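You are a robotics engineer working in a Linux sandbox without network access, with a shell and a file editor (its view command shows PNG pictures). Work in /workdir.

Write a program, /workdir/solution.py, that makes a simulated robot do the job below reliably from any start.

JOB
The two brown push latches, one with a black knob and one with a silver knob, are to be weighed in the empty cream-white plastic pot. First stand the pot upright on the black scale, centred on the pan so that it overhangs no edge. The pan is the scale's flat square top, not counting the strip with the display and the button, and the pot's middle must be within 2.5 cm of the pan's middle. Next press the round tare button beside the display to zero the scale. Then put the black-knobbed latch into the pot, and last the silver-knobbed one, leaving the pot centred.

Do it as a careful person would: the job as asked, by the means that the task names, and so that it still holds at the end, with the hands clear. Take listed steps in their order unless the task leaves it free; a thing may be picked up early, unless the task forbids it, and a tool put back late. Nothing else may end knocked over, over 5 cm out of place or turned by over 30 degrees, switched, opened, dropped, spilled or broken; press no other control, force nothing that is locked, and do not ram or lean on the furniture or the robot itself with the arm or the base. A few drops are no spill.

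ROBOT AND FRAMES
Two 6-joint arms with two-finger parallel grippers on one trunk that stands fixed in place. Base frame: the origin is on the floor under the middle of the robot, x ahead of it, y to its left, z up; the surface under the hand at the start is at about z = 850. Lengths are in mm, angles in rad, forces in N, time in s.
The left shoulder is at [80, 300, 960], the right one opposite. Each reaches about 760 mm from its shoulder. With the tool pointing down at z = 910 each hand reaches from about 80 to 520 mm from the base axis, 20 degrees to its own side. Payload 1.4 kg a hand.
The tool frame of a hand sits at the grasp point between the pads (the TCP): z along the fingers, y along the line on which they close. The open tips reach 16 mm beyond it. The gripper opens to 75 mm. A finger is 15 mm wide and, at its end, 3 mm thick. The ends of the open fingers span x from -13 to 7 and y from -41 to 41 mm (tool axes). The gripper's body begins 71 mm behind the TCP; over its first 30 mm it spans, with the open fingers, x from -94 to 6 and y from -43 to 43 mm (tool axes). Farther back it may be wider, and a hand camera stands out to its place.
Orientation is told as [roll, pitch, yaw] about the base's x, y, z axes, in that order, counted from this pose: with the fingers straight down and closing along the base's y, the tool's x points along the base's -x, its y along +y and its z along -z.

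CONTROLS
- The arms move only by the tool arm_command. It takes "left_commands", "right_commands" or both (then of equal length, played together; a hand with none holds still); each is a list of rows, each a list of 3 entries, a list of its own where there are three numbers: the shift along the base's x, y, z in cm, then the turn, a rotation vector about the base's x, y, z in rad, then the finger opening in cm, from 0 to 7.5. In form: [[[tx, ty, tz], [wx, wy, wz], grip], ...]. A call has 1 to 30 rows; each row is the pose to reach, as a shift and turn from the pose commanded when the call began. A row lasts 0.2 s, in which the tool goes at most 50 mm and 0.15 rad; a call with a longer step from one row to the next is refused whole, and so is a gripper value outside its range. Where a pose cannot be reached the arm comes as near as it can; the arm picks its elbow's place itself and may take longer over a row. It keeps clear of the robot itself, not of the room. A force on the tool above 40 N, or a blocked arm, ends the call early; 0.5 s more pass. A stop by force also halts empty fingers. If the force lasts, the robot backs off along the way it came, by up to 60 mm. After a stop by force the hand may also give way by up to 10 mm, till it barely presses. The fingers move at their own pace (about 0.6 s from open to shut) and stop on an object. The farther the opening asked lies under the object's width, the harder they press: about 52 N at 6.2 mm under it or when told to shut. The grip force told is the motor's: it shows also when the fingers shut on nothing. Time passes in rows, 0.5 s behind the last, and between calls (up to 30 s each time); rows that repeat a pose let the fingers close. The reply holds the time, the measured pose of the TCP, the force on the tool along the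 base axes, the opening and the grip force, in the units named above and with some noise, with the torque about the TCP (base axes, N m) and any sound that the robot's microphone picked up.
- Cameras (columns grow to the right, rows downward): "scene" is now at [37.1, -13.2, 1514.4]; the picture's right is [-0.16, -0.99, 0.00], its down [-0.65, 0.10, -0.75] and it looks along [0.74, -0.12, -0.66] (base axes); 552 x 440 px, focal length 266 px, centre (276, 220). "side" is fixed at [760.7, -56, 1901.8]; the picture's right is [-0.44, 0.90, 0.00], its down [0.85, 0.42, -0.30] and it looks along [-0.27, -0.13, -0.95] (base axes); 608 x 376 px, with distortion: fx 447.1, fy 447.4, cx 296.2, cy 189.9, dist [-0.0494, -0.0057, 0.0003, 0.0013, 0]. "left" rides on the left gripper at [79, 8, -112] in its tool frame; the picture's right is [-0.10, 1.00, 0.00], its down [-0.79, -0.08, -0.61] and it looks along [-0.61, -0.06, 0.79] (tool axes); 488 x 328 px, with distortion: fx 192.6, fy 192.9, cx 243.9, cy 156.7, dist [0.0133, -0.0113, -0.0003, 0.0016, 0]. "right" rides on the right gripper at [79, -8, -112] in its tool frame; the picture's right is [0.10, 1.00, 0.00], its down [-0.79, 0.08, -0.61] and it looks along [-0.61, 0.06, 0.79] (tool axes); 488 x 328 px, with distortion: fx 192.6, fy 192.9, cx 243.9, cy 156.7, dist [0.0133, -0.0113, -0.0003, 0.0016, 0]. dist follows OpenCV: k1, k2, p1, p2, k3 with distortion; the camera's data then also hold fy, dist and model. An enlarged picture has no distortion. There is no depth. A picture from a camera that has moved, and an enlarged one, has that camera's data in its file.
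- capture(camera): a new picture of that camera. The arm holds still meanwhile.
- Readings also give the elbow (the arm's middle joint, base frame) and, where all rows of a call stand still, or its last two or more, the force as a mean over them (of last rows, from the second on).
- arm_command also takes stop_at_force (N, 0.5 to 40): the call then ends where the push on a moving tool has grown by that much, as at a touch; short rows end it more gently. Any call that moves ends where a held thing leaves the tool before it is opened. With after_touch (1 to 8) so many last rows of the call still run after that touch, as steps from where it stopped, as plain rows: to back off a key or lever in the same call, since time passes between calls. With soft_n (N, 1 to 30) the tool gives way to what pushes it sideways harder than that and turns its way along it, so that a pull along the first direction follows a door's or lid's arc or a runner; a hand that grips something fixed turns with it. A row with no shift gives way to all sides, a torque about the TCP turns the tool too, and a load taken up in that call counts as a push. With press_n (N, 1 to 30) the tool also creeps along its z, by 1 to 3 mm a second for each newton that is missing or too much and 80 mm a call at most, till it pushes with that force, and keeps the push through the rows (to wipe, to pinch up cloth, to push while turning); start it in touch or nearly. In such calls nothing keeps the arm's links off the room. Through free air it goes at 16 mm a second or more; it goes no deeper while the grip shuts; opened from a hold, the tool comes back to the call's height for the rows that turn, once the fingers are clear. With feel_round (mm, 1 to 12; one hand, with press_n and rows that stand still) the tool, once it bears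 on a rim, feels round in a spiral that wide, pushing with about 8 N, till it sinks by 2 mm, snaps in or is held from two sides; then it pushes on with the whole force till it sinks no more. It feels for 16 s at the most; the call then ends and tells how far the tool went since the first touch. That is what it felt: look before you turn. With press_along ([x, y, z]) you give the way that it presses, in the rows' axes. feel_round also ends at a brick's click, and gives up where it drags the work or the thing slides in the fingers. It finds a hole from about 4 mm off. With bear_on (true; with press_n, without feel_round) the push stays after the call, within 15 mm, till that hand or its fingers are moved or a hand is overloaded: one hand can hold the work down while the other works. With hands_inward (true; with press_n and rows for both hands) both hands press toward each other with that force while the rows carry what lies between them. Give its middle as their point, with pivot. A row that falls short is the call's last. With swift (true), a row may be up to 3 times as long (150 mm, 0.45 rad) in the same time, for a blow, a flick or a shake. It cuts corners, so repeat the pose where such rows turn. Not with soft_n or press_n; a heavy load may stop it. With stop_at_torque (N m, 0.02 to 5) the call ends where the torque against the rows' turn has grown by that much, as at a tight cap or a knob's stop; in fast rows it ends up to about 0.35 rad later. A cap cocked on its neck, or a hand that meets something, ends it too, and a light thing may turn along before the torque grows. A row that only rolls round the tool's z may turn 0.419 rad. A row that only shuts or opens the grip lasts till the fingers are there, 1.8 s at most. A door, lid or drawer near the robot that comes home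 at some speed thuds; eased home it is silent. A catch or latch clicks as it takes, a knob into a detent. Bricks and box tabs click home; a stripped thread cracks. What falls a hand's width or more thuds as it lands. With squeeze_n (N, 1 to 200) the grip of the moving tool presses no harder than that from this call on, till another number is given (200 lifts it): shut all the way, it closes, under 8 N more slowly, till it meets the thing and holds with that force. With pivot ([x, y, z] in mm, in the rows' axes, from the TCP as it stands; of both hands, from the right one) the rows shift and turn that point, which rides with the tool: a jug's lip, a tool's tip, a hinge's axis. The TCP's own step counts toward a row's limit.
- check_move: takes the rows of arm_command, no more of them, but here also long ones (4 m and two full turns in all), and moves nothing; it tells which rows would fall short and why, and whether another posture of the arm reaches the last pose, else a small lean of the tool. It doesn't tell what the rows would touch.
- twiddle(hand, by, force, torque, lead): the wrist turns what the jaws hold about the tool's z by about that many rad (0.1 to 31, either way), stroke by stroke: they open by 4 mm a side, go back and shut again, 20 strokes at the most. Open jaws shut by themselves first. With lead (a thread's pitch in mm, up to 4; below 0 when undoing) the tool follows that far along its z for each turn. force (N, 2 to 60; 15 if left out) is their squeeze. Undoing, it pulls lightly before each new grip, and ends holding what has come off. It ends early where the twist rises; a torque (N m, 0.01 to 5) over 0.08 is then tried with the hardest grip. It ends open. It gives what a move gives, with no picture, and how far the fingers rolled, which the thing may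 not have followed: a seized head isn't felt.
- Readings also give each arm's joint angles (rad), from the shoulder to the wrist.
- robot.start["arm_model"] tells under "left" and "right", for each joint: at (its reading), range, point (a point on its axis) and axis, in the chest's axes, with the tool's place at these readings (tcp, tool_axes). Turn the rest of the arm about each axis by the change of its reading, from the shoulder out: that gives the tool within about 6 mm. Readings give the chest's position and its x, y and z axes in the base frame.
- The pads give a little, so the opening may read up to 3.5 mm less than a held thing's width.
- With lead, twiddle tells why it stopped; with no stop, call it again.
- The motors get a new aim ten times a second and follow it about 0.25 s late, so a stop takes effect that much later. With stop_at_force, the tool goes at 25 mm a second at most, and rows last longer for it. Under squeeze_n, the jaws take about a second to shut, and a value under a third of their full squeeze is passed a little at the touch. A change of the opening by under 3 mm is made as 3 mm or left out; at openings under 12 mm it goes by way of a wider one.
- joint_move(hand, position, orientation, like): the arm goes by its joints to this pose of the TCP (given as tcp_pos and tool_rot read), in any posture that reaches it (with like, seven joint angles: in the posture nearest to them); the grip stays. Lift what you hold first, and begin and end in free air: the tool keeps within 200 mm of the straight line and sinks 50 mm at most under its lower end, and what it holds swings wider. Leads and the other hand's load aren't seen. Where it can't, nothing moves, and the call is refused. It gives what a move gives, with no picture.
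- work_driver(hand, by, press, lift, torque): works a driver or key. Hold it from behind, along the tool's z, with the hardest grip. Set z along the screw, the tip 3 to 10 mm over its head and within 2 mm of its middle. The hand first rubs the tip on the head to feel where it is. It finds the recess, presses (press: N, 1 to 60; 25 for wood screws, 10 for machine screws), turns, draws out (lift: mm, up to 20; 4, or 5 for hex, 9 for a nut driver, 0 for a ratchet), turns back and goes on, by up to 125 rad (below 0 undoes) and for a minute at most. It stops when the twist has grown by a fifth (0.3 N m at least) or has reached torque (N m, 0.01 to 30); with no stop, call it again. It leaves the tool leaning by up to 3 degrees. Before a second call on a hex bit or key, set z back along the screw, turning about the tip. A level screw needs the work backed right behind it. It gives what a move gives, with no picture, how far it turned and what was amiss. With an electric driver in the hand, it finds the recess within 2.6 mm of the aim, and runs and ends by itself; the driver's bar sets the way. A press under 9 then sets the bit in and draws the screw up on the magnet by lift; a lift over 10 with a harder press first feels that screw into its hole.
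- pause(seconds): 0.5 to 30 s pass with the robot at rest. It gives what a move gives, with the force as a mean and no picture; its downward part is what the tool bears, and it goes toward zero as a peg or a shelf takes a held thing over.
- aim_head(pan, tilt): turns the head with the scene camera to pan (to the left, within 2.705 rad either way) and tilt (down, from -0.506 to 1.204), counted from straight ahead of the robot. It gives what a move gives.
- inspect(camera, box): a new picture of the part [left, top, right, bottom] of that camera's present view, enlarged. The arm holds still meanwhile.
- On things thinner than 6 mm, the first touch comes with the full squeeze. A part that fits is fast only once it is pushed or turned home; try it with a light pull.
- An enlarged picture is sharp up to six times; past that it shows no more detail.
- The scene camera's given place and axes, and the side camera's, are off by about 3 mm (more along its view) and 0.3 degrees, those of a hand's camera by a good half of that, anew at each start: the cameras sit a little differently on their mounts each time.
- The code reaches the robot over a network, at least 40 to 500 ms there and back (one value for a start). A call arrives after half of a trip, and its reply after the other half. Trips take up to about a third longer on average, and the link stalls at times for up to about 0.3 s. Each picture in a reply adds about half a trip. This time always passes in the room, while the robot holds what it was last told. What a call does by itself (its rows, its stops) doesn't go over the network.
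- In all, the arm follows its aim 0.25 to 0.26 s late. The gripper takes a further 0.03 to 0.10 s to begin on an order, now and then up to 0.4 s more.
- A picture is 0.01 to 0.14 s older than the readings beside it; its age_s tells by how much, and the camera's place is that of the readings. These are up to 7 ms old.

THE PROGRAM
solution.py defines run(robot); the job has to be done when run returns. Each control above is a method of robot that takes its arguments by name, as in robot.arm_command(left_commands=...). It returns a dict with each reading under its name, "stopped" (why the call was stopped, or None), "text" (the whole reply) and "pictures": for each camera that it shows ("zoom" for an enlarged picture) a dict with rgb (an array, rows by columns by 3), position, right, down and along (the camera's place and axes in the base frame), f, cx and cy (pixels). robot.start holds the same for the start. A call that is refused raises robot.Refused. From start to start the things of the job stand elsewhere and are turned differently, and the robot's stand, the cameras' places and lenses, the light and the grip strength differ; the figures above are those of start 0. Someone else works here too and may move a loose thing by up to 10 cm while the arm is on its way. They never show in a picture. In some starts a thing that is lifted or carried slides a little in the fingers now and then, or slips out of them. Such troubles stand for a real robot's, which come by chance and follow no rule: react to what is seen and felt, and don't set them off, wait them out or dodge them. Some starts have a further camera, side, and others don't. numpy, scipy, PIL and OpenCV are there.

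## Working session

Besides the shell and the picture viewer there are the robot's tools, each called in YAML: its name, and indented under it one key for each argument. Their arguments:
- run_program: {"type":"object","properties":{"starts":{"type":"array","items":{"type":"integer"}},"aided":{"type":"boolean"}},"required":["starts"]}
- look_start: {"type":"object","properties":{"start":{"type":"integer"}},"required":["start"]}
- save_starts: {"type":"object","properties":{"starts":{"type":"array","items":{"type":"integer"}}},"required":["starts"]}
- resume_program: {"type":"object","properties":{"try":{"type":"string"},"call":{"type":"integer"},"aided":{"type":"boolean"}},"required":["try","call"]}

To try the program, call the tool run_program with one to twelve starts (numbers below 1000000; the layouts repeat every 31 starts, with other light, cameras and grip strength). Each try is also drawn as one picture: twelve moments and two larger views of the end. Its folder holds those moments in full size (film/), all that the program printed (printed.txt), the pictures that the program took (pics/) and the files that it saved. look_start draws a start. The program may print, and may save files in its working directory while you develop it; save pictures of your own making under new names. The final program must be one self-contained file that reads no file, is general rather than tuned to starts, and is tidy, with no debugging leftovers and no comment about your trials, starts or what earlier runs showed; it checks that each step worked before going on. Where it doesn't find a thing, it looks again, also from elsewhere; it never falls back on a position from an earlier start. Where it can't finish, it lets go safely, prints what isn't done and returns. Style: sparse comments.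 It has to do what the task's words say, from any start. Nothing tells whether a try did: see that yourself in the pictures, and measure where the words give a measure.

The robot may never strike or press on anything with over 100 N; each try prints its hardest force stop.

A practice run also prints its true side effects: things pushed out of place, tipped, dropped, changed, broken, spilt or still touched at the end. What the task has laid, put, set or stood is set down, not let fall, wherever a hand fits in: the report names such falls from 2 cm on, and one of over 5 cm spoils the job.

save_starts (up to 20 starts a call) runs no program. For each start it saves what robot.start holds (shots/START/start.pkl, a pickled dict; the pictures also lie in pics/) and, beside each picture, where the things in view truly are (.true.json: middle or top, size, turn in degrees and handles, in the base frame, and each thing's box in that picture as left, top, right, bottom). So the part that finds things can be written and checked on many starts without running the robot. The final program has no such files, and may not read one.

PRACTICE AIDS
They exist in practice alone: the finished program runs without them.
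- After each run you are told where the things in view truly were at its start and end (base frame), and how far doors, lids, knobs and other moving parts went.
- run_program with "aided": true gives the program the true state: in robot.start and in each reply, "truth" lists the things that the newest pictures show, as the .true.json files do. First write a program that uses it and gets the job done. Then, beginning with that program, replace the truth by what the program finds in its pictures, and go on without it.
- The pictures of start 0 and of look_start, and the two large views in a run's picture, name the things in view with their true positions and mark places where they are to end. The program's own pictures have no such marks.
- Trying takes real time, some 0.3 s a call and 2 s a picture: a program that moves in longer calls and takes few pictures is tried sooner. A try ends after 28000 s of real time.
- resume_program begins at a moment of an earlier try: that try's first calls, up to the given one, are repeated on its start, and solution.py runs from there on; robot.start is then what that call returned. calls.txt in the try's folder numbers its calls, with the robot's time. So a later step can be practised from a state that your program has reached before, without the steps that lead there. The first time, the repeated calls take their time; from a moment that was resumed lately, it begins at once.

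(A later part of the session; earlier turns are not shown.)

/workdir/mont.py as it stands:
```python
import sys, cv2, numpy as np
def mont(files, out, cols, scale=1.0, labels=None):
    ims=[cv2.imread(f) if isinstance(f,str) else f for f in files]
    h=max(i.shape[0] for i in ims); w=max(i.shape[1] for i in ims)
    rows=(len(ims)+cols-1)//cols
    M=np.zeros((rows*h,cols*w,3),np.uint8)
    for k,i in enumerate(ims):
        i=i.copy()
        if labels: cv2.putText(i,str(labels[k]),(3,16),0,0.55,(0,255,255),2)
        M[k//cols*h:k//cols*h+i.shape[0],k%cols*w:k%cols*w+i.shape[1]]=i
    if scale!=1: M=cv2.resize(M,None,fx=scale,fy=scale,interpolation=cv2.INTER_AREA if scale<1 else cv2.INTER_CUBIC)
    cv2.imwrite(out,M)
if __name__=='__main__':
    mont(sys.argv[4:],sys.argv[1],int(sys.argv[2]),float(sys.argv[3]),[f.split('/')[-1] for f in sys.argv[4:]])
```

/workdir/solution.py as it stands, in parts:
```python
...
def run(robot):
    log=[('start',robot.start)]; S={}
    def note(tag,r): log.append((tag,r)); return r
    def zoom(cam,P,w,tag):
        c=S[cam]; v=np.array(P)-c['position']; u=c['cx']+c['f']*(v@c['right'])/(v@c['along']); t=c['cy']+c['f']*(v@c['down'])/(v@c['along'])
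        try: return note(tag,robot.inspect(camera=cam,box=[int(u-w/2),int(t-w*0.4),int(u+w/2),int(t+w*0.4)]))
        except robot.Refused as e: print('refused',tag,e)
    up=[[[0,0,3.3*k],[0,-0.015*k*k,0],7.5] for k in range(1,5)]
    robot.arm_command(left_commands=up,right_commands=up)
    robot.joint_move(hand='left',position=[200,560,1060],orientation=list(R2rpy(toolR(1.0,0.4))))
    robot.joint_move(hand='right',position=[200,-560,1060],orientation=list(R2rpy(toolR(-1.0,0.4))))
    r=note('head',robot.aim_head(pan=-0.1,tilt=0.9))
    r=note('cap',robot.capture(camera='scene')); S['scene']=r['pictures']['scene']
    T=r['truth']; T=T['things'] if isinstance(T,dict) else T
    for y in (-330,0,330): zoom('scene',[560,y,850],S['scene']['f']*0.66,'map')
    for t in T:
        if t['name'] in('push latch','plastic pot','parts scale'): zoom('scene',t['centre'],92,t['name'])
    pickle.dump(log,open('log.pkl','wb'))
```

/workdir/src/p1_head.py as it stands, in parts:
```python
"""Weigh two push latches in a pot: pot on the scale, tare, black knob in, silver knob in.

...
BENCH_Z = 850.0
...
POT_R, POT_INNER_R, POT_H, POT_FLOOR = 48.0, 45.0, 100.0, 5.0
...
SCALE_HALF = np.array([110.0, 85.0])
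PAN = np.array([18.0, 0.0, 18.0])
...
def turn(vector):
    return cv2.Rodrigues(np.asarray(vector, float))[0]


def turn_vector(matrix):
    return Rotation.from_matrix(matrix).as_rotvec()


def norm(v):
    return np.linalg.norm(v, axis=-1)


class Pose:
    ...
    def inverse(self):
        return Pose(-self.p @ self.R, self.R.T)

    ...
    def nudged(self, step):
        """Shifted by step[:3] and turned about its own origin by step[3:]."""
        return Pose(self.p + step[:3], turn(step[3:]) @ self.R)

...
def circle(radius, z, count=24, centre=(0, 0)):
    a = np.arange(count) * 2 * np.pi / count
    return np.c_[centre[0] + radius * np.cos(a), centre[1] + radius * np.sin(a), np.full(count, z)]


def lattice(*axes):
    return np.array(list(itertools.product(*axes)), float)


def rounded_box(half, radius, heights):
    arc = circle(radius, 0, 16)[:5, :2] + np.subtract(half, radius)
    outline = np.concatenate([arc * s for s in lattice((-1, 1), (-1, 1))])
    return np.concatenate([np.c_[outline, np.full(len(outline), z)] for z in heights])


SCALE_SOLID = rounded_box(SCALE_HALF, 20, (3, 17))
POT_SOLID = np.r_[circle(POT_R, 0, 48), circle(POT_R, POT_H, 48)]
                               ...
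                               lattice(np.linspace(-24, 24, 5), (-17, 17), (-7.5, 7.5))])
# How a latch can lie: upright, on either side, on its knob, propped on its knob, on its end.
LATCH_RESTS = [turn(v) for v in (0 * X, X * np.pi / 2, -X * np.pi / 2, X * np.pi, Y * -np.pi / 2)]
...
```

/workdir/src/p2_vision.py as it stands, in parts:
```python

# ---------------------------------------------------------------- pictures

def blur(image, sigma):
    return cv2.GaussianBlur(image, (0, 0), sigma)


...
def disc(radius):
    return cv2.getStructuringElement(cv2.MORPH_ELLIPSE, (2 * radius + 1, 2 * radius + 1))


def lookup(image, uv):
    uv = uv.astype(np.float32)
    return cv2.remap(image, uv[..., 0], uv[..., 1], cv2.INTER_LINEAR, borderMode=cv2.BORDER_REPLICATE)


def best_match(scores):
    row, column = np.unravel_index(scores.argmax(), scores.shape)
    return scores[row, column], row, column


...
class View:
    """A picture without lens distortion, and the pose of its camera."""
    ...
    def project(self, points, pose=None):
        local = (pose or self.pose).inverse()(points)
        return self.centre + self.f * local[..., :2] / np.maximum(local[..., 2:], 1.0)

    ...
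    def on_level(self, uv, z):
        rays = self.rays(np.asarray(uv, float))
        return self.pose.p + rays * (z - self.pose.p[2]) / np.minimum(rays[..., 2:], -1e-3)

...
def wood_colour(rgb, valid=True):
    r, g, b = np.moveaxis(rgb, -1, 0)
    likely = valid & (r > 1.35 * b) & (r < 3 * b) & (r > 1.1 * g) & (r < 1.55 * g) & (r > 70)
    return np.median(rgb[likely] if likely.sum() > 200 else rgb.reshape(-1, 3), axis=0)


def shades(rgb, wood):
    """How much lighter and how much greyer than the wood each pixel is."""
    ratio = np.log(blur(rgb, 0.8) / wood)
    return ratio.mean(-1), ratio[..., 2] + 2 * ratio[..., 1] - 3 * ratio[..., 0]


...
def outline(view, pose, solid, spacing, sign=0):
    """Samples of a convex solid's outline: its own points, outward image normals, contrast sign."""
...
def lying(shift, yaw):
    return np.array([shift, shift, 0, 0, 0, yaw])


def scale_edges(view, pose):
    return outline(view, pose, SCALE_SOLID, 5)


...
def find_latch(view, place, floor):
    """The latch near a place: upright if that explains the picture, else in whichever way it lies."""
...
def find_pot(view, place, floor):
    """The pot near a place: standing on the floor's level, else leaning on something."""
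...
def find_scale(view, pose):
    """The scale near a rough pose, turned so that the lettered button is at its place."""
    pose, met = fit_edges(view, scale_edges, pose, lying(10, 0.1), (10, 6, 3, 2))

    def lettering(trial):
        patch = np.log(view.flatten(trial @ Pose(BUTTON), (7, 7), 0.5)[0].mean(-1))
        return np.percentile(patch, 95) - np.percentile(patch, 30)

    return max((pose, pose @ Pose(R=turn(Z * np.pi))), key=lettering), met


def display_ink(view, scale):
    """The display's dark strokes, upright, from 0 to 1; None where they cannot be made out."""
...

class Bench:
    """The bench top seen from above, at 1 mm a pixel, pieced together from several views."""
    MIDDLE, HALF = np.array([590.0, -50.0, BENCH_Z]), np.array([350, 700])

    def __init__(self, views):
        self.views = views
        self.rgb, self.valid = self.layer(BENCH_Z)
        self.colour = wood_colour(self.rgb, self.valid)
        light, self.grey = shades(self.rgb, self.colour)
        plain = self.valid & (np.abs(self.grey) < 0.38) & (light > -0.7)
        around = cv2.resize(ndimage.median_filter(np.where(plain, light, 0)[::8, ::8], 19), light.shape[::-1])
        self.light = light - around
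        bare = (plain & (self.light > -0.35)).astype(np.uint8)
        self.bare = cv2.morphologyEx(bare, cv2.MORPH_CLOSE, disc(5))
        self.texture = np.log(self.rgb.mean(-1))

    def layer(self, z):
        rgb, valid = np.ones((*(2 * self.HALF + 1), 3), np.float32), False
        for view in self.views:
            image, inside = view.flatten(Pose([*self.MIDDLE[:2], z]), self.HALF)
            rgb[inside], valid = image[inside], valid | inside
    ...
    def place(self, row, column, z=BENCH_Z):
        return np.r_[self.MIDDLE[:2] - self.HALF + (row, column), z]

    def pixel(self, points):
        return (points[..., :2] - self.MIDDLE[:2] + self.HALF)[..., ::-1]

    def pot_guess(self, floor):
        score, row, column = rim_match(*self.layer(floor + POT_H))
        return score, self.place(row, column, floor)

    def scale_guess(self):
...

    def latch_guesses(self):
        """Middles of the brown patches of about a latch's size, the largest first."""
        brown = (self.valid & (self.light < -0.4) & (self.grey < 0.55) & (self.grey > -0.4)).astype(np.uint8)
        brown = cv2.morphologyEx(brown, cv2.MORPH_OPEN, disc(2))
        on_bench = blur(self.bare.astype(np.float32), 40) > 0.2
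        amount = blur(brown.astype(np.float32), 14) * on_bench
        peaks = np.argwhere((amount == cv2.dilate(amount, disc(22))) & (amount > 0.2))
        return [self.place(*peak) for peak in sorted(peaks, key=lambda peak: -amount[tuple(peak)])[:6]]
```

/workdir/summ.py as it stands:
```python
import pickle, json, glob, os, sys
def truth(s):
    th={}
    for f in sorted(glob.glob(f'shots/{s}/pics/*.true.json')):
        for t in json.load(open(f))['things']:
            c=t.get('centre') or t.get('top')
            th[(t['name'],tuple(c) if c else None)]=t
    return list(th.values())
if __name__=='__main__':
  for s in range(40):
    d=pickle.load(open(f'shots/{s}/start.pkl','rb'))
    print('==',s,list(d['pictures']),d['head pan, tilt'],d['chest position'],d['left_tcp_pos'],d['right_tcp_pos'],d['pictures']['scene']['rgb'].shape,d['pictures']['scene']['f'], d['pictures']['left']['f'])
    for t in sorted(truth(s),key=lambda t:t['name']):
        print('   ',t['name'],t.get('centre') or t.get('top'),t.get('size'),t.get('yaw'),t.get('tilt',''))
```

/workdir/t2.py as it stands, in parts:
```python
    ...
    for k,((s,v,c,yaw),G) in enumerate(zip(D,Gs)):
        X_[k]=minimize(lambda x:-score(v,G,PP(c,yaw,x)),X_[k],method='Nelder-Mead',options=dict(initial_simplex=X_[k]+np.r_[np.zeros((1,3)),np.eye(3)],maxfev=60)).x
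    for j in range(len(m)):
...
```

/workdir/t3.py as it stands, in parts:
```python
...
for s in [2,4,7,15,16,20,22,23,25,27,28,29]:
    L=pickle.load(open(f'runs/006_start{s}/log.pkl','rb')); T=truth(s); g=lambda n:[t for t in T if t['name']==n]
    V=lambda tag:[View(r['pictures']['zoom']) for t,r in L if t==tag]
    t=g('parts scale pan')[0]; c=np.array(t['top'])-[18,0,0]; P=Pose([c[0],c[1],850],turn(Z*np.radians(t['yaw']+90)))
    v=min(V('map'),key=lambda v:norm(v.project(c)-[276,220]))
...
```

View /workdir/v/a.png

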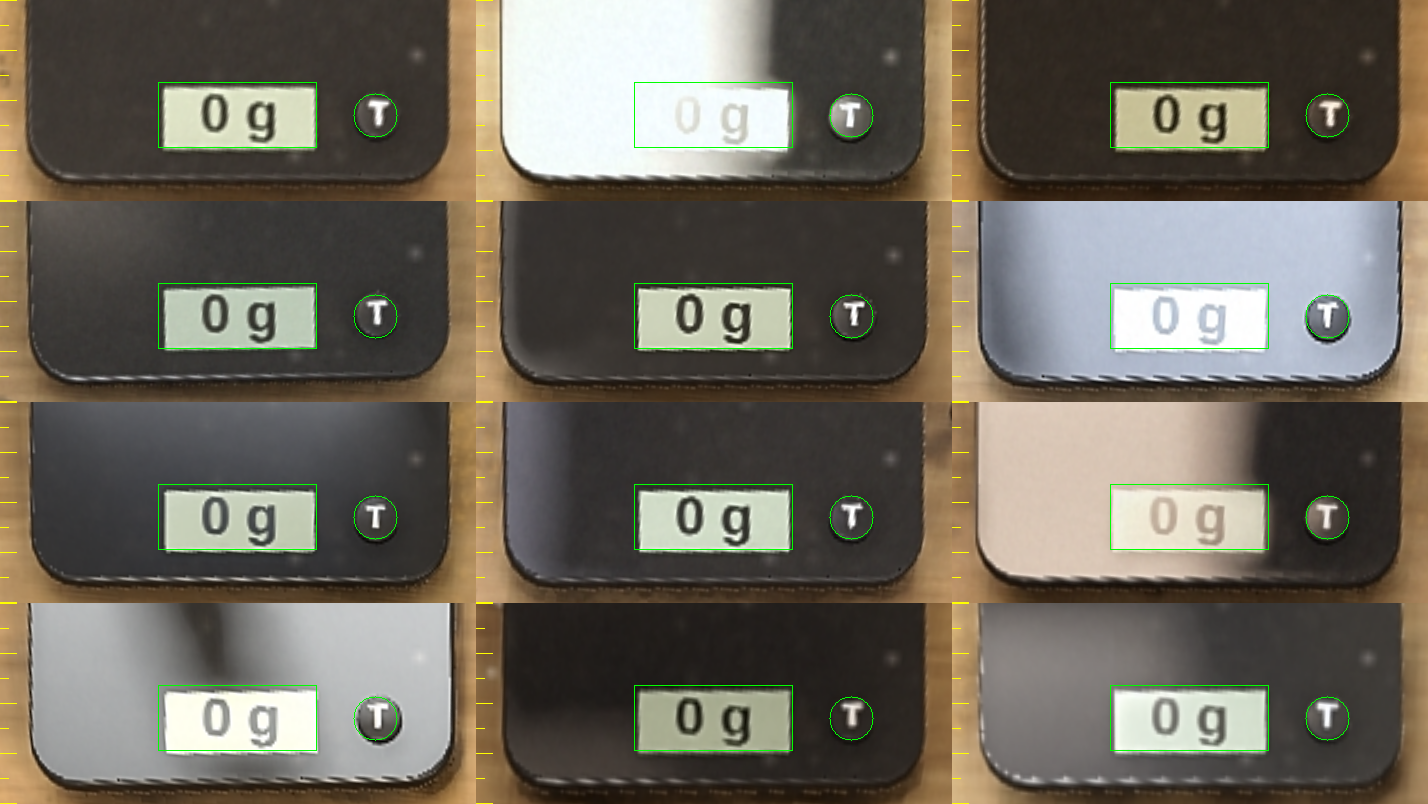

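```bash
cd /workdir; python - <<'E'
s=open('src/p1_head.py').read()
a=s.index("SCALE_SOLID ="); b=s.index("# How a latch can lie")
s=s[:a]+'''def chamfered_box(half, chamfer):
    return np.concatenate([lattice((-1, 1), (-1, 1), (-1, 1)) * (half - chamfer * (1 - axis)) for axis in (X, Y, Z)])


SCALE_TOP = rounded_box(SCALE_HALF, 21, 17.5)
POT_SOLID = np.r_[circle(POT_R, 0, 48), circle(POT_R, POT_H, 48)]
# The latch's origin is the middle of its body; x points to the bolt and z to the knob.
BODY_HALF = np.array([31.0, 17.0, 7.3])
KNOB, KNOB_R = np.array([-8.0, 0.0, 15.0]), 12.5
LATCH_SOLIDS = {
    'body': chamfered_box(BODY_HALF, 2.3),
    'knob': np.concatenate([circle(r, z, 16, KNOB) for r, z in ((KNOB_R, 7.3), (KNOB_R, 21.7), (9, 25.7))]),
    'bolt': lattice((31, 40), (-7, 7), (-4.4, 3)),
}
LATCH_POINTS = np.concatenate([*LATCH_SOLIDS.values(), lattice(np.linspace(-20, 20, 5), (-17, 17), (-6, 6))])
'''+s[b:]
a=s.index("def rounded_box"); b=s.index("def chamfered_box")
s=s[:a]+'''def rounded_box(half, radius, z):
    arc = circle(radius, z, 16, half - radius)[:5]
    return np.concatenate([arc * signs for signs in lattice((-1, 1), (-1, 1), (1,))])


'''+s[b:]
open('src/p1_head.py','w').write(s)
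s=open('src/p2_vision.py').read()
s=s.replace("outline(view, pose, SCALE_SOLID, 5)","outline(view, pose, SCALE_TOP, 5)")
s=s.replace("lying(10, 0.1), (10, 6, 3, 2))","lying(10, 0.1), (8, 5, 3, 2))")
a=s.index("    def latch_guesses")
s=s[:a]+'''    def latch_guesses(self):
        """Middles of the brown patches of about a latch's size, the likeliest first."""
        brown = (self.valid & (self.light < -0.35) & (self.grey < 0.58) & (self.grey > -0.4)).astype(np.uint8)
        brown = cv2.morphologyEx(brown, cv2.MORPH_OPEN, disc(3)).astype(np.float32)
        amount = (blur(brown, 15) - blur(brown, 45)) * self.top
        peaks = np.argwhere((amount == cv2.dilate(amount, disc(25))) & (amount > 0.12))
        return [self.place(*peak) for peak in sorted(peaks, key=lambda peak: -amount[tuple(peak)])[:8]]

    def locate(self, view, tool):
        """Matches a hand camera's picture with the wood's grain.

        Gives the step from the believed to the true tool pose and its covariance, or None.
        """
        mount = tool.inverse() @ view.pose
        light, grey = shades(view.rgb, wood_colour(view.rgb))
        wood = cv2.morphologyEx(np.uint8((np.abs(grey) < 0.4) & (light > -0.7)), cv2.MORPH_CLOSE, disc(3))
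        wood, texture = cv2.erode(wood, disc(2)) > 0, np.log(view.rgb.mean(-1))
        bare = cv2.erode(self.bare, disc(3)).astype(np.float32)
        uv = np.stack(np.meshgrid(*map(np.arange, view.size)), -1)
        step, spread = np.zeros(6), np.array([20, 20, 20, 0.2, 0.2, 0.2])
        for reach, half, fine, coarse in ((22, 22, 1.5, 6), (8, 18, 1.2, 5), (4, 14, 1, 4), (3, 14, 1, 4)):
            view.pose = tool.nudged(step) @ mount
            ground = view.on_level(uv, BENCH_Z)
            pixels = self.pixel(ground)
            known = (lookup(bare, pixels) > 0.9) & (norm(ground - view.pose.p) < 520)
            seen, mapped, firmness = match_patches(
                grain(texture, wood, fine, coarse), grain(lookup(self.texture, pixels), known, fine, coarse),
                wood & known, half, reach)
            if len(seen) < 12:
                break
            points = view.on_level(mapped, BENCH_Z)

            def misses(trial):
                off = view.project(points, tool.nudged(trial) @ mount) - seen
                return np.r_[np.einsum('nij,nj->ni', firmness, off).ravel(), trial / spread]

            for slack in (reach / 3, 0.5):
                fit = least_squares(misses, step, loss='cauchy', f_scale=slack, x_scale=spread, max_nfev=20)
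                step = fit.x
        view.pose = tool @ mount
        if len(seen) < 25:
            return None
        agreeing = np.repeat(norm(fit.fun[:-6].reshape(-1, 2)) < 0.7, 2)
        if agreeing.mean() < 0.55 or agreeing.sum() < 44:
            return None
        slopes = fit.jac[:-6][agreeing]
        return step, np.linalg.inv(slopes.T @ slopes / 4 + np.diag(spread ** -2.0))
'''
s=s.replace('''class Bench:
''','''def grain(image, mask, fine, coarse):
    mask = mask.astype(np.float32)
    fine, coarse = (blur(image * mask, sigma) / (blur(mask, sigma) + 1e-3) for sigma in (fine, coarse))
    return (fine - coarse) * mask


def match_patches(first, second, usable, half, reach):
    """Where patches of the first image lie in the second, and how firmly in each direction."""
    second = np.pad(second, reach)
    sources, targets, firmness = [], [], []
    for v, u in itertools.product(*(range(half, n - half, 12) for n in first.shape)):
        patch = np.s_[v - half:v + half + 1, u - half:u + half + 1]
        if usable[patch].mean() < 0.75:
            continue
        around = second[v - half:v + half + 1 + 2 * reach, u - half:u + half + 1 + 2 * reach]
        scores = cv2.matchTemplate(around, first[patch], cv2.TM_CCOEFF_NORMED)
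        score, j, i = best_match(scores)
        if score < 0.5 or min(i, j) == 0 or max(i, j) == 2 * reach:
            continue
        s = scores[j - 1:j + 2, i - 1:i + 2].astype(float)
        cross = (s[0, 2] + s[2, 0] - s[0, 0] - s[2, 2]) / 4
        bend = np.array([[2 * score - s[1, 0] - s[1, 2], cross], [cross, 2 * score - s[0, 1] - s[2, 1]]])
        if np.linalg.eigvalsh(bend)[0] < 1e-3:
            continue
        fraction = np.linalg.solve(bend, [s[1, 2] - s[1, 0], s[2, 1] - s[0, 1]]) / 2
        if np.abs(fraction).max() < 1.5:
            sources.append((u, v))
            targets.append(fraction + (u + i - reach, v + j - reach))
            firmness.append(np.linalg.cholesky(bend / 0.1).T)
    return np.array(sources), np.array(targets), np.array(firmness)


class Bench:
''')
s=s.replace('''        self.texture = np.log(self.rgb.mean(-1))
''','''        self.texture = np.log(self.rgb.mean(-1))
        parts = ndimage.label(cv2.morphologyEx(bare, cv2.MORPH_OPEN, disc(10)))[0]
        largest = parts == np.bincount(parts[parts > 0], minlength=2).argmax()
        hull = cv2.convexHull(np.int32(np.argwhere(largest)[:, ::-1]))
        self.top = cv2.fillConvexPoly(np.zeros_like(bare), hull, 1)
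''')
open('src/p2_vision.py','w').write(s)
E
cat > tv.py <<'E'
import pickle,time,sys
exec(open('src/p1_head.py').read()+open('src/p2_vision.py').read())
from summ import truth
from mont import mont
np.set_printoptions(suppress=True,linewidth=220,precision=1)
def img(view): return np.uint8(np.clip(view.rgb-6,0,255))[...,::-1].copy()
def draw(view,edges,pose,im=None,col=(0,255,0)):
    im=img(view) if im is None else im
    for u in view.project(pose(edges(view,pose)[:,:3])): cv2.circle(im,tuple(np.int32(np.clip(u,-999,999)*16)),10,col,-1,cv2.LINE_AA,4)
    return im
if __name__=='__main__':
  ims=[];inks=[];maps=[]
  for s in [2,4,7,15,16,20,22,23,25,27,28,29]:
    t0=time.time(); L=pickle.load(open(f'runs/006_start{s}/log.pkl','rb')); T=truth(s); g=lambda n:[t for t in T if t['name']==n]
    V=lambda tag:[View(r['pictures']['zoom']) for t,r in L if t==tag]
    B=Bench(V('map')); G=B.scale_guess(); v=min(B.views,key=lambda v:norm(v.project(G.p)-[276,220])); sc,met=find_scale(v,G); e=sc(PAN)-g('parts scale pan')[0]['top']
    ink=display_ink(v,sc); inks.append(np.zeros((61,161,3),np.uint8) if ink is None else cv2.cvtColor(np.uint8(ink*255),8))
    ps,pg=B.pot_guess(BENCH_Z); pot,pm=find_pot(V('plastic pot')[0],pg,BENCH_Z)
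    o='%2d scale %s %.1f %.2f | pot %.2f %s %.2f |'%(s,e[:2],np.degrees(turn_vector(sc.R)[2]),met,ps,(pot.p-g('plastic pot')[0]['centre'])[:2],pm)
    m=np.uint8(np.clip(B.rgb*(0.5+0.5*B.top[...,None]),0,255))[...,::-1].copy()
    for k,p in enumerate(B.latch_guesses()):
        cv2.circle(m,tuple(np.int32(B.pixel(p))),45,(0,255,0) if k<2 else (0,0,255),4)
        t=min(g('push latch'),key=lambda t:norm(p[:2]-t['centre'][:2])); d=norm(p[:2]-t['centre'][:2])
        v=min(V('push latch'),key=lambda v:norm(v.project(p)-[276,220])) if d<45 else min(B.views,key=lambda v:norm(v.project(p)-[276,220]))
        f=find_latch(v,p,BENCH_Z)
        if d<45:
            o+=' %s %.0f s%.2f k%.2f;'%((f.pose.p-t['centre'])[:2],np.degrees(norm(turn_vector(f.pose.R@turn(-Z*np.radians(t['yaw']))))),f.score,f.knob_light); ims.append(draw(v,latch_edges,f.pose)[120:320,156:396])
        else: o+=' (false %s s%.2f)'%(p[:2],f.score)
    print(o,'%.1fs'%(time.time()-t0)); maps.append(m[::-1,::-1])
  mont(ims[:16]+inks,'v/b.png',8); mont(maps,'v/a.png',3,0.35)
E
python tv.py
```

```text
 2 scale [-0.9 -0.1] -0.1 0.97 | pot 0.95 [-7.8 -0.3] 0.99 | [-0.7 -1.5] 0 s0.49 k0.14; [-1.2 -1. ] 0 s0.62 k-1.11; (false [ 463. -198.] s0.17) (false [ 332. -141.] s0.00) (false [ 332. -433.] s0.20) (false [588. -33.] s-0.01) (false [334. 148.] s0.26) (false [ 332. -284.] s0.32) 12.5s
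 4 scale [ 5. -2.] 0.2 0.91 | pot 0.90 [-3.6 -4.9] 0.96 | [ 4.8 -2.7] 0 s0.48 k-0.85; [ 5.6 -3.6] 1 s0.64 k0.01; (false [ 337. -475.] s0.29) (false [425.  39.] s0.16) (false [ 337. -381.] s0.22) (false [426. -72.] s0.18) (false [426. -18.] s0.14) (false [409. 178.] s0.19) 11.4s
 7 scale [ 4.2 -3.1] 0.1 0.71 | pot 0.94 [ 1.6 -6.3] 0.93 | [ 5.6 -3.9] 1 s0.54 k0.15; [ 5.1 -3.9] 1 s0.54 k-1.01; (false [434.  59.] s0.34) (false [ 466. -211.] s0.26) (false [ 467. -301.] s0.29) (false [ 339. -433.] s0.26) (false [ 338. -146.] s0.05) (false [ 338. -287.] s0.50) 11.1s
15 scale [-1.2  3. ] -0.0 0.56 | pot 0.94 [-4.8  0.1] 0.96 | [-2.5  3.6] 0 s0.62 k0.16; [-2.   3.1] 0 s0.67 k-1.03; (false [ 344. -123.] s0.06) (false [344. -60.] s0.02) (false [387.  93.] s-0.17) 10.0s
16 scale [-2.7 -7.9] -0.1 0.97 | pot 0.90 [-10.9  -9.7] 0.97 | [ -1.3 -11.9] 0 s0.53 k0.18; [ -3.1 -10. ] 0 s0.64 k-1.06; (false [ 410. -101.] s0.14) (false [397. 174.] s-0.21) 7.5s
20 scale [2.2 1.9] 0.1 0.88 | pot 0.79 [-5.2 -2. ] 0.96 | [3.4 0.9] 1 s0.50 k0.13; [2.  0.7] 1 s0.65 k-0.93; (false [ 335. -451.] s0.19) (false [467.  59.] s0.14) (false [ 335. -308.] s0.41) (false [468. -38.] s0.10) (false [433. 267.] s-0.17) (false [342. 177.] s0.24) 13.0s
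22 scale [ 1.8 -4.4] -0.4 0.53 | pot 0.94 [ 1.2 -9. ] 0.95 | [-1.2 -2.4] 1 s0.60 k0.26; [ 0.8 -2.4] 0 s0.69 k-1.04; [ 0.8 -2.4] 0 s0.69 k-1.04; (false [585. 313.] s0.03) (false [416. -22.] s0.05) (false [417.  74.] s-0.02) (false [502. 316.] s-0.20) 13.8s
23 scale [-2.4  1.3] -0.2 0.52 | pot 0.95 [-2.6  0.1] 0.77 | [-5.5  3.8] 1 s0.55 k0.17; [-3.4  2.2] 1 s0.66 k-1.01; (false [549. 134.] s-0.14) (false [ 463. -136.] s0.14) (false [634. 102.] s-0.13) (false [464. -56.] s0.05) (false [ 331. -485.] s0.17) (false [ 332. -109.] s0.31) 12.2s
25 scale [ 1.8 -2.2] 0.1 0.95 | pot 0.85 [-9.5 -7. ] 0.95 | [ 1.7 -4.1] 0 s0.66 k0.29; [ 1.4 -3.3] 0 s0.61 k-0.88; (false [463.  31.] s0.11) (false [543. 306.] s0.16) (false [465. -70.] s0.18) 8.6s
27 scale [3.1 4.6] -0.2 0.77 | pot 0.85 [-6.2 -1.2] 0.98 | [4.1 3.2] 0 s0.58 k0.48; [3.2 2.7] 0 s0.58 k-0.72; (false [467. 171.] s0.11) (false [ 338. -487.] s0.11) (false [469.  84.] s0.10) (false [ 343. -112.] s0.14) 10.0s
28 scale [-4.5 -2.3] 0.2 0.95 | pot 0.96 [-5.7 -3.4] 0.72 | [-21.3   6.3] 176 s0.60 knan; [-2.1 -4. ] 1 s0.67 k-1.12; (false [528. 182.] s-0.02) (false [560.  -5.] s0.18) (false [562. -92.] s0.16) (false [621. 148.] s0.05) (false [ 330. -114.] s0.32) (false [ 334. -489.] s0.13) 11.6s
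29 scale [-2.8  0.7] -0.1 0.98 | pot 0.93 [-8.5 -2.9] 0.93 | [-2.3  0. ] 1 s0.67 k0.22; [-2.4  0.6] 0 s0.65 k-0.86; (false [563.  33.] s0.16) (false [536. 226.] s-0.20) (false [564.  94.] s0.11) 8.2s
```

View /workdir/v/a.png

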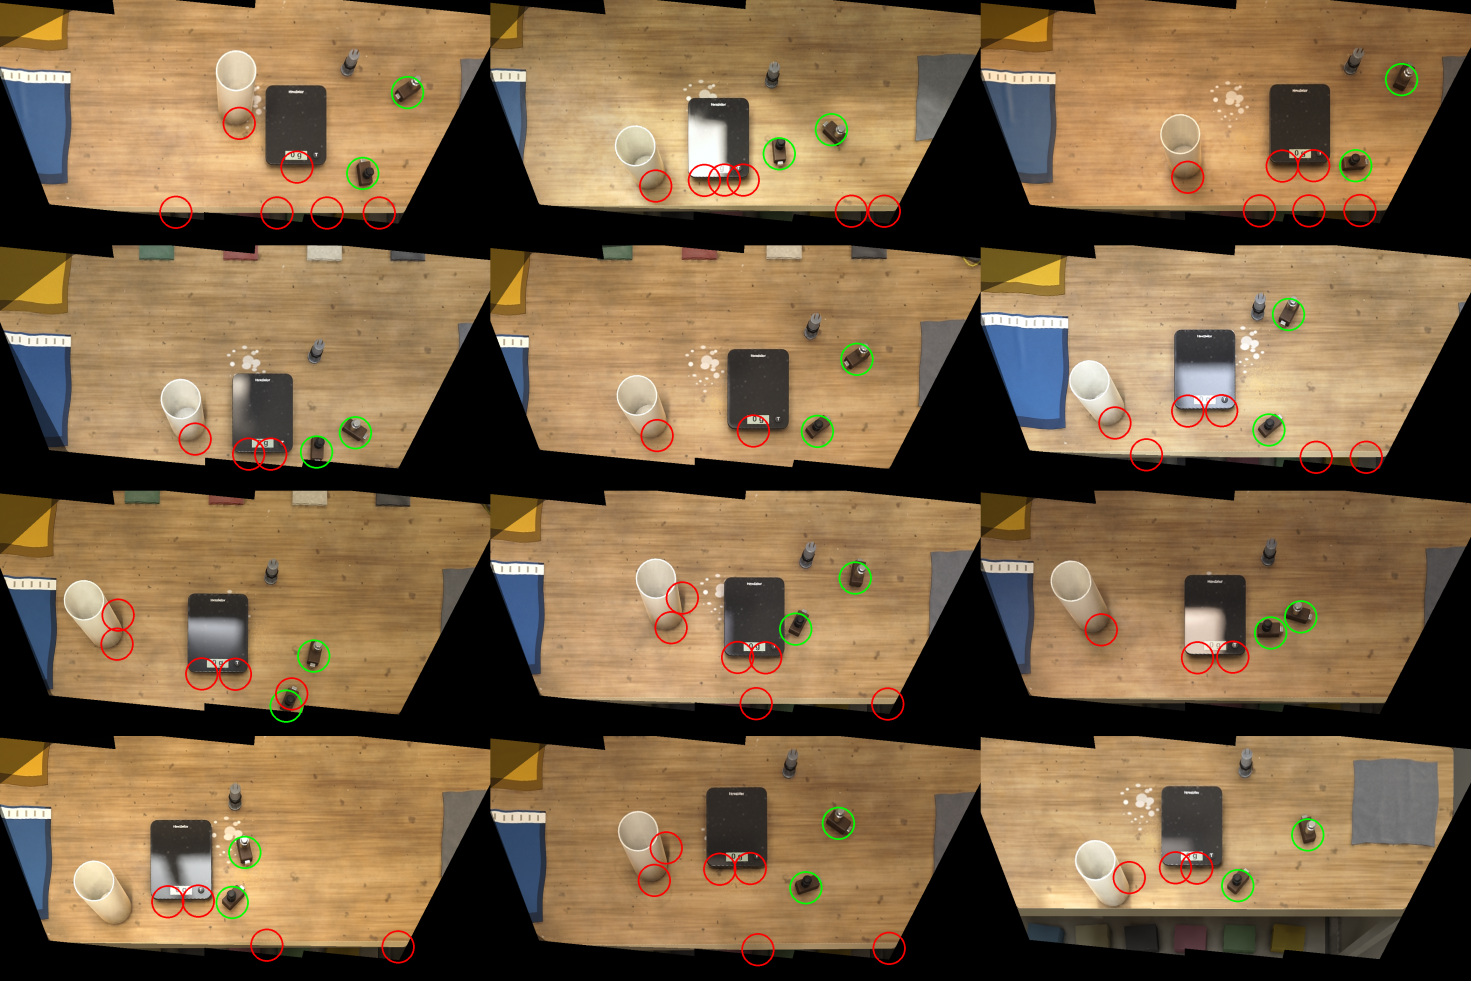

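```bash
cd /workdir; cat > t4.py <<'E'
from tv import *
import tv
print({tuple(t['size']) for s in range(40) for t in truth(s) if t['name']=='plastic pot'})
ims=[]
for s in [2,4,7,16,22,23,25,28]:
    L=pickle.load(open(f'runs/006_start{s}/log.pkl','rb')); T=truth(s); g=lambda n:[t for t in T if t['name']==n]
    V=lambda tag:[View(r['pictures']['zoom']) for t,r in L if t==tag]
    v=V('plastic pot')[0]; c=np.array(g('plastic pot')[0]['centre']); pot,pm=find_pot(v,c,BENCH_Z)
    u=v.project(c).astype(int)
    im=np.pad(draw(v,pot_edges,pot),((200,200),(200,200),(0,0)))[u[1]+200-190:u[1]+200+190,u[0]+200-170:u[0]+200+170]
    ims.append(im); print(s,g('plastic pot')[0])
mont(ims,'v/a.png',4,1.15)
E
python t4.py
```

```text
{(98.0, 96.0, 100.0)}
2 {'name': 'plastic pot', 'centre': [629.0, -21.0, 900.0], 'size': [98.0, 96.0, 100.0], 'yaw': 33.0, 'tilt': 0, 'foot_top_z': [850.0, 950.0], 'box': [356, 168, 404, 217]}
4 {'name': 'plastic pot', 'centre': [444.0, 200.0, 900.0], 'size': [98.0, 96.0, 100.0], 'yaw': -68.0, 'tilt': 0, 'foot_top_z': [850.0, 950.0], 'box': [316, 268, 363, 314]}
7 {'name': 'plastic pot', 'centre': [474.0, 73.0, 900.0], 'size': [98.0, 96.0, 100.0], 'yaw': 102.0, 'tilt': 0, 'foot_top_z': [850.0, 950.0], 'box': [380, 235, 431, 282]}
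16 {'name': 'plastic pot', 'centre': [440.0, 200.0, 900.0], 'size': [98.0, 96.0, 100.0], 'yaw': 22.0, 'tilt': 0, 'foot_top_z': [850.0, 950.0], 'box': [288, 278, 331, 322]}
22 {'name': 'plastic pot', 'centre': [532.0, 354.0, 900.0], 'size': [98.0, 96.0, 100.0], 'yaw': -145.0, 'tilt': 0, 'foot_top_z': [850.0, 950.0], 'box': [109, 188, 167, 248]}
23 {'name': 'plastic pot', 'centre': [590.0, 149.0, 900.0], 'size': [98.0, 96.0, 100.0], 'yaw': -155.0, 'tilt': 0, 'foot_top_z': [850.0, 950.0], 'box': [234, 83, 278, 137]}
25 {'name': 'plastic pot', 'centre': [579.0, 330.0, 900.0], 'size': [98.0, 96.0, 100.0], 'yaw': 4.0, 'tilt': 0, 'foot_top_z': [850.0, 950.0], 'box': [217, 76, 260, 127]}
28 {'name': 'plastic pot', 'centre': [576.0, 195.0, 900.0], 'size': [98.0, 96.0, 100.0], 'yaw': -50.0, 'tilt': 0, 'foot_top_z': [850.0, 950.0], 'box': [148, 171, 207, 234]}
```

View /workdir/v/a.png

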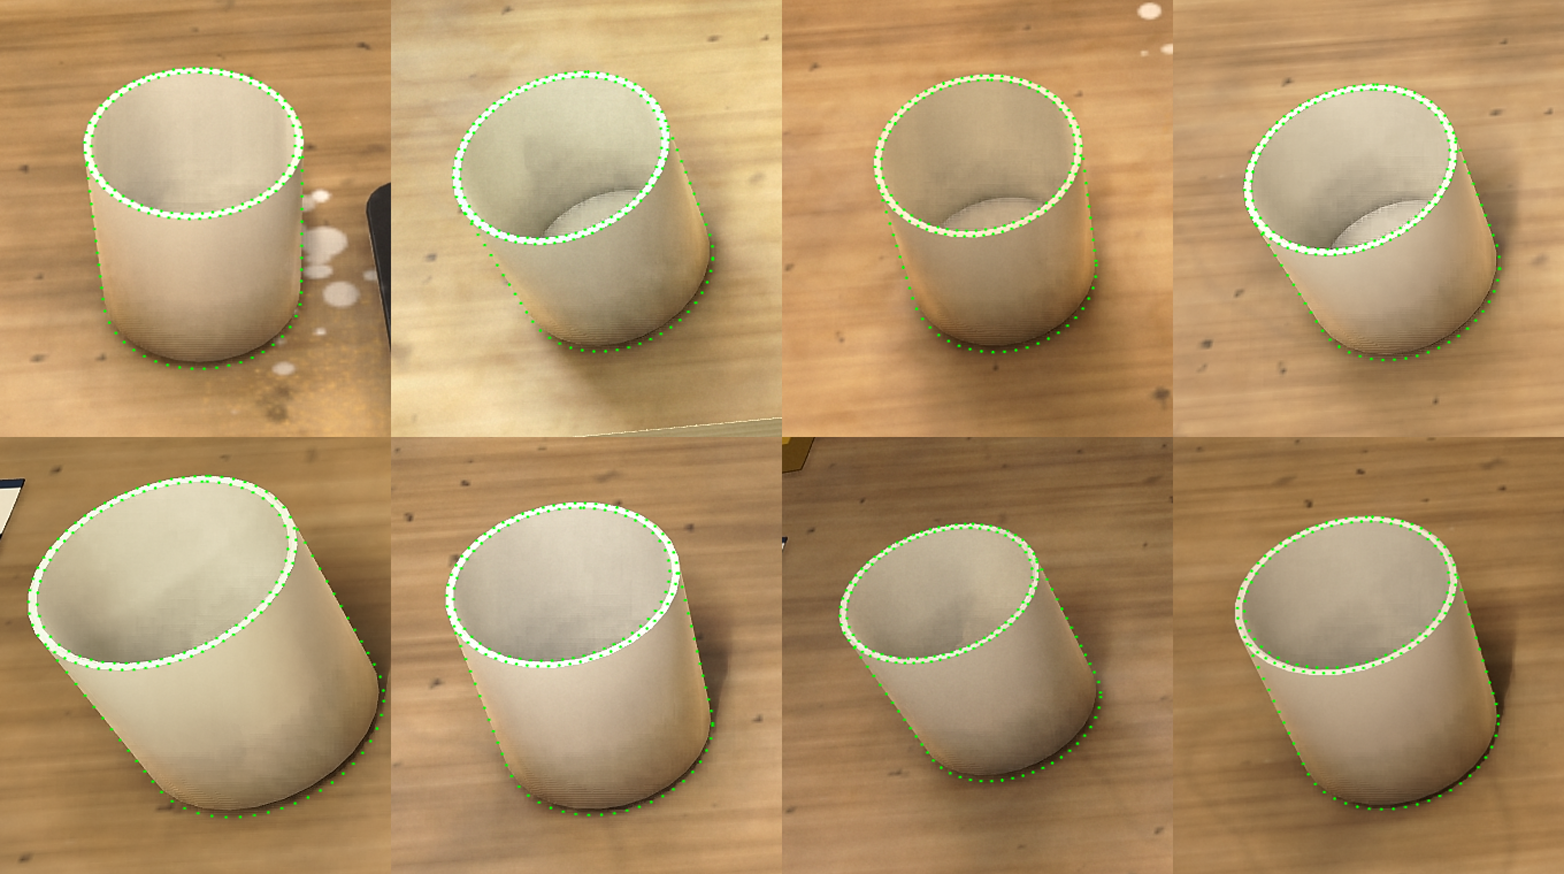

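```bash
cd /workdir; cat > t4.py <<'E'
from tv import *
import tv
D=[]
for s in [2,4,7,15,16,20,22,23,25,27,28,29]:
    L=pickle.load(open(f'runs/006_start{s}/log.pkl','rb')); T=truth(s); g=lambda n:[t for t in T if t['name']==n]
    V=lambda tag:[View(r['pictures']['zoom']) for t,r in L if t==tag]
    v=V('plastic pot')[0]; c=np.array(g('plastic pot')[0]['centre']); pot,pm=find_pot(v,c,BENCH_Z)
    B=Bench(V('map')); G=B.scale_guess(); w=min(B.views,key=lambda v:norm(v.project(G.p)-[276,220])); sc,met=find_scale(w,G); e=sc(PAN)-g('parts scale pan')[0]['top']
    D.append((s,v,pot,c+e*[1,1,0],g('plastic pot')[0]['yaw']))
from scipy.optimize import minimize
def edges(m):
    R,Ri,Rb,H,ch=m; S=np.r_[circle(Rb-ch,0,48),circle(Rb,ch,48),circle(R,H,48)]
    def f(view,pose):
        wall=outline(view,pose,S,6); return np.r_[wall[wall[:,2]<H-3],outline(view,pose,circle(R,H,48),5,1),outline(view,pose,circle(Ri,H,48),5,-1)]
    return f
def score(v,G,P,m):
    S=edges(m)(v,P); uv=v.project(P(S[:,:3])); n=S[:,3:5]
    a,b=lookup(G,(uv-n*0.9)[None])[0],lookup(G,(uv+n*0.9)[None])[0]
    d=np.where(S[:,5]==0,np.minimum(norm(a-b),0.25)*2,np.minimum((a-b).mean(1)*S[:,5],0.3))
    return d.mean()
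Gs=[np.log(blur(d[1].rgb,0.7)) for d in D]
for H in (100,98,96,94,92):
  m=np.array([48,45,47,H,1.]); X_=[d[2].p[:2]+(d[2].p-d[1].pose.p)[:2]*(100-H)/550 for d in D]
  for it in range(3):
    for k,(d,G) in enumerate(zip(D,Gs)):
        X_[k]=minimize(lambda x:-score(d[1],G,Pose([*x,850]),m),X_[k],method='Nelder-Mead',options=dict(initial_simplex=X_[k]+np.r_[np.zeros((1,2)),np.eye(2)*.7],maxfev=30)).x
    for j in (0,1,2,4):
        r=[]
        for dd in(-2,-1,-.5,-.25,0,.25,.5,1,2):
            mm=m.copy(); mm[j]+=dd; r.append((sum(score(d[1],G,Pose([*x,850]),mm) for d,G,x in zip(D,Gs,X_)),dd))
        m[j]+=max(r)[1]
  E=np.array([x-d[3][:2] for x,d in zip(X_,D)]); Y_=np.radians([d[4] for d in D])
  print(m,round(max(r)[0]/12,4),E.mean(0),E.std(0),'in pot frame',np.mean([turn(-Z*y)[:2,:2]@e for y,e in zip(Y_,E-E.mean(0))],0))
  print('   ',E.T)
E
python t4.py
```

```text
[ 48.8  45.5  47.2 100.    4.5] 0.1891 [-4.  -2.1] [2.7 1.1] in pot frame [-1.1  0.5]
    [[-5.1 -8.  -2.4 -0.9 -5.6 -5.3  1.  -0.6 -6.8 -6.2 -2.  -5.8]
 [-0.3 -2.5 -3.3 -2.1 -0.4 -2.5 -3.5 -1.4 -1.4 -3.2 -1.  -3.4]]
[49.  45.8 47.  98.   1. ] 0.1896 [-2.1 -1.5] [3.9 1.7] in pot frame [-1.2  1. ]
    [[ 2.7 -6.7 -0.7  0.6 -5.9 -0.2  2.9  1.4 -5.6 -9.4 -0.  -4.2]
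 [-0.1 -1.9 -3.  -1.7 -0.5  1.6 -2.1 -1.  -0.8 -5.7 -0.1 -2.4]]
[49.  45.8 47.8 96.   0. ] 0.1677 [-1.4 -0.9] [3.1 1. ] in pot frame [-1.2  0.8]
    [[-2.3 -5.3  0.5 -2.6 -4.1 -2.8  4.6  3.5 -4.3 -3.7  2.1 -2.3]
 [-0.3 -1.1 -2.8 -2.7  0.4 -0.8 -1.2 -0.3  0.1 -1.1  0.5 -1.5]]
[49.  46.  47.8 94.   2. ] 0.1611 [-0.5 -0.5] [3.8 1.2] in pot frame [-1.4  0.7]
    [[-2.  -4.5  2.4 -1.9 -3.1 -2.9  6.5  5.4 -4.1 -3.6  4.  -2.1]
 [-0.3 -0.8 -2.4 -2.6  0.8 -1.1  0.4  0.1  0.1 -1.1  1.5 -1.2]]
[49.2 45.8 47.2 92.   1.5] 0.1332 [1.  0.3] [4.3 1.5] in pot frame [-1.7  0.8]
    [[ 2.2 -3.3  3.8 -0.7 -3.6 -0.8  8.3  7.6 -3.7 -4.2  5.6  0.8]
 [ 0.3 -0.8 -1.9 -1.8  0.8  1.2  2.5  1.5  0.4 -1.6  2.8  0.5]]
```

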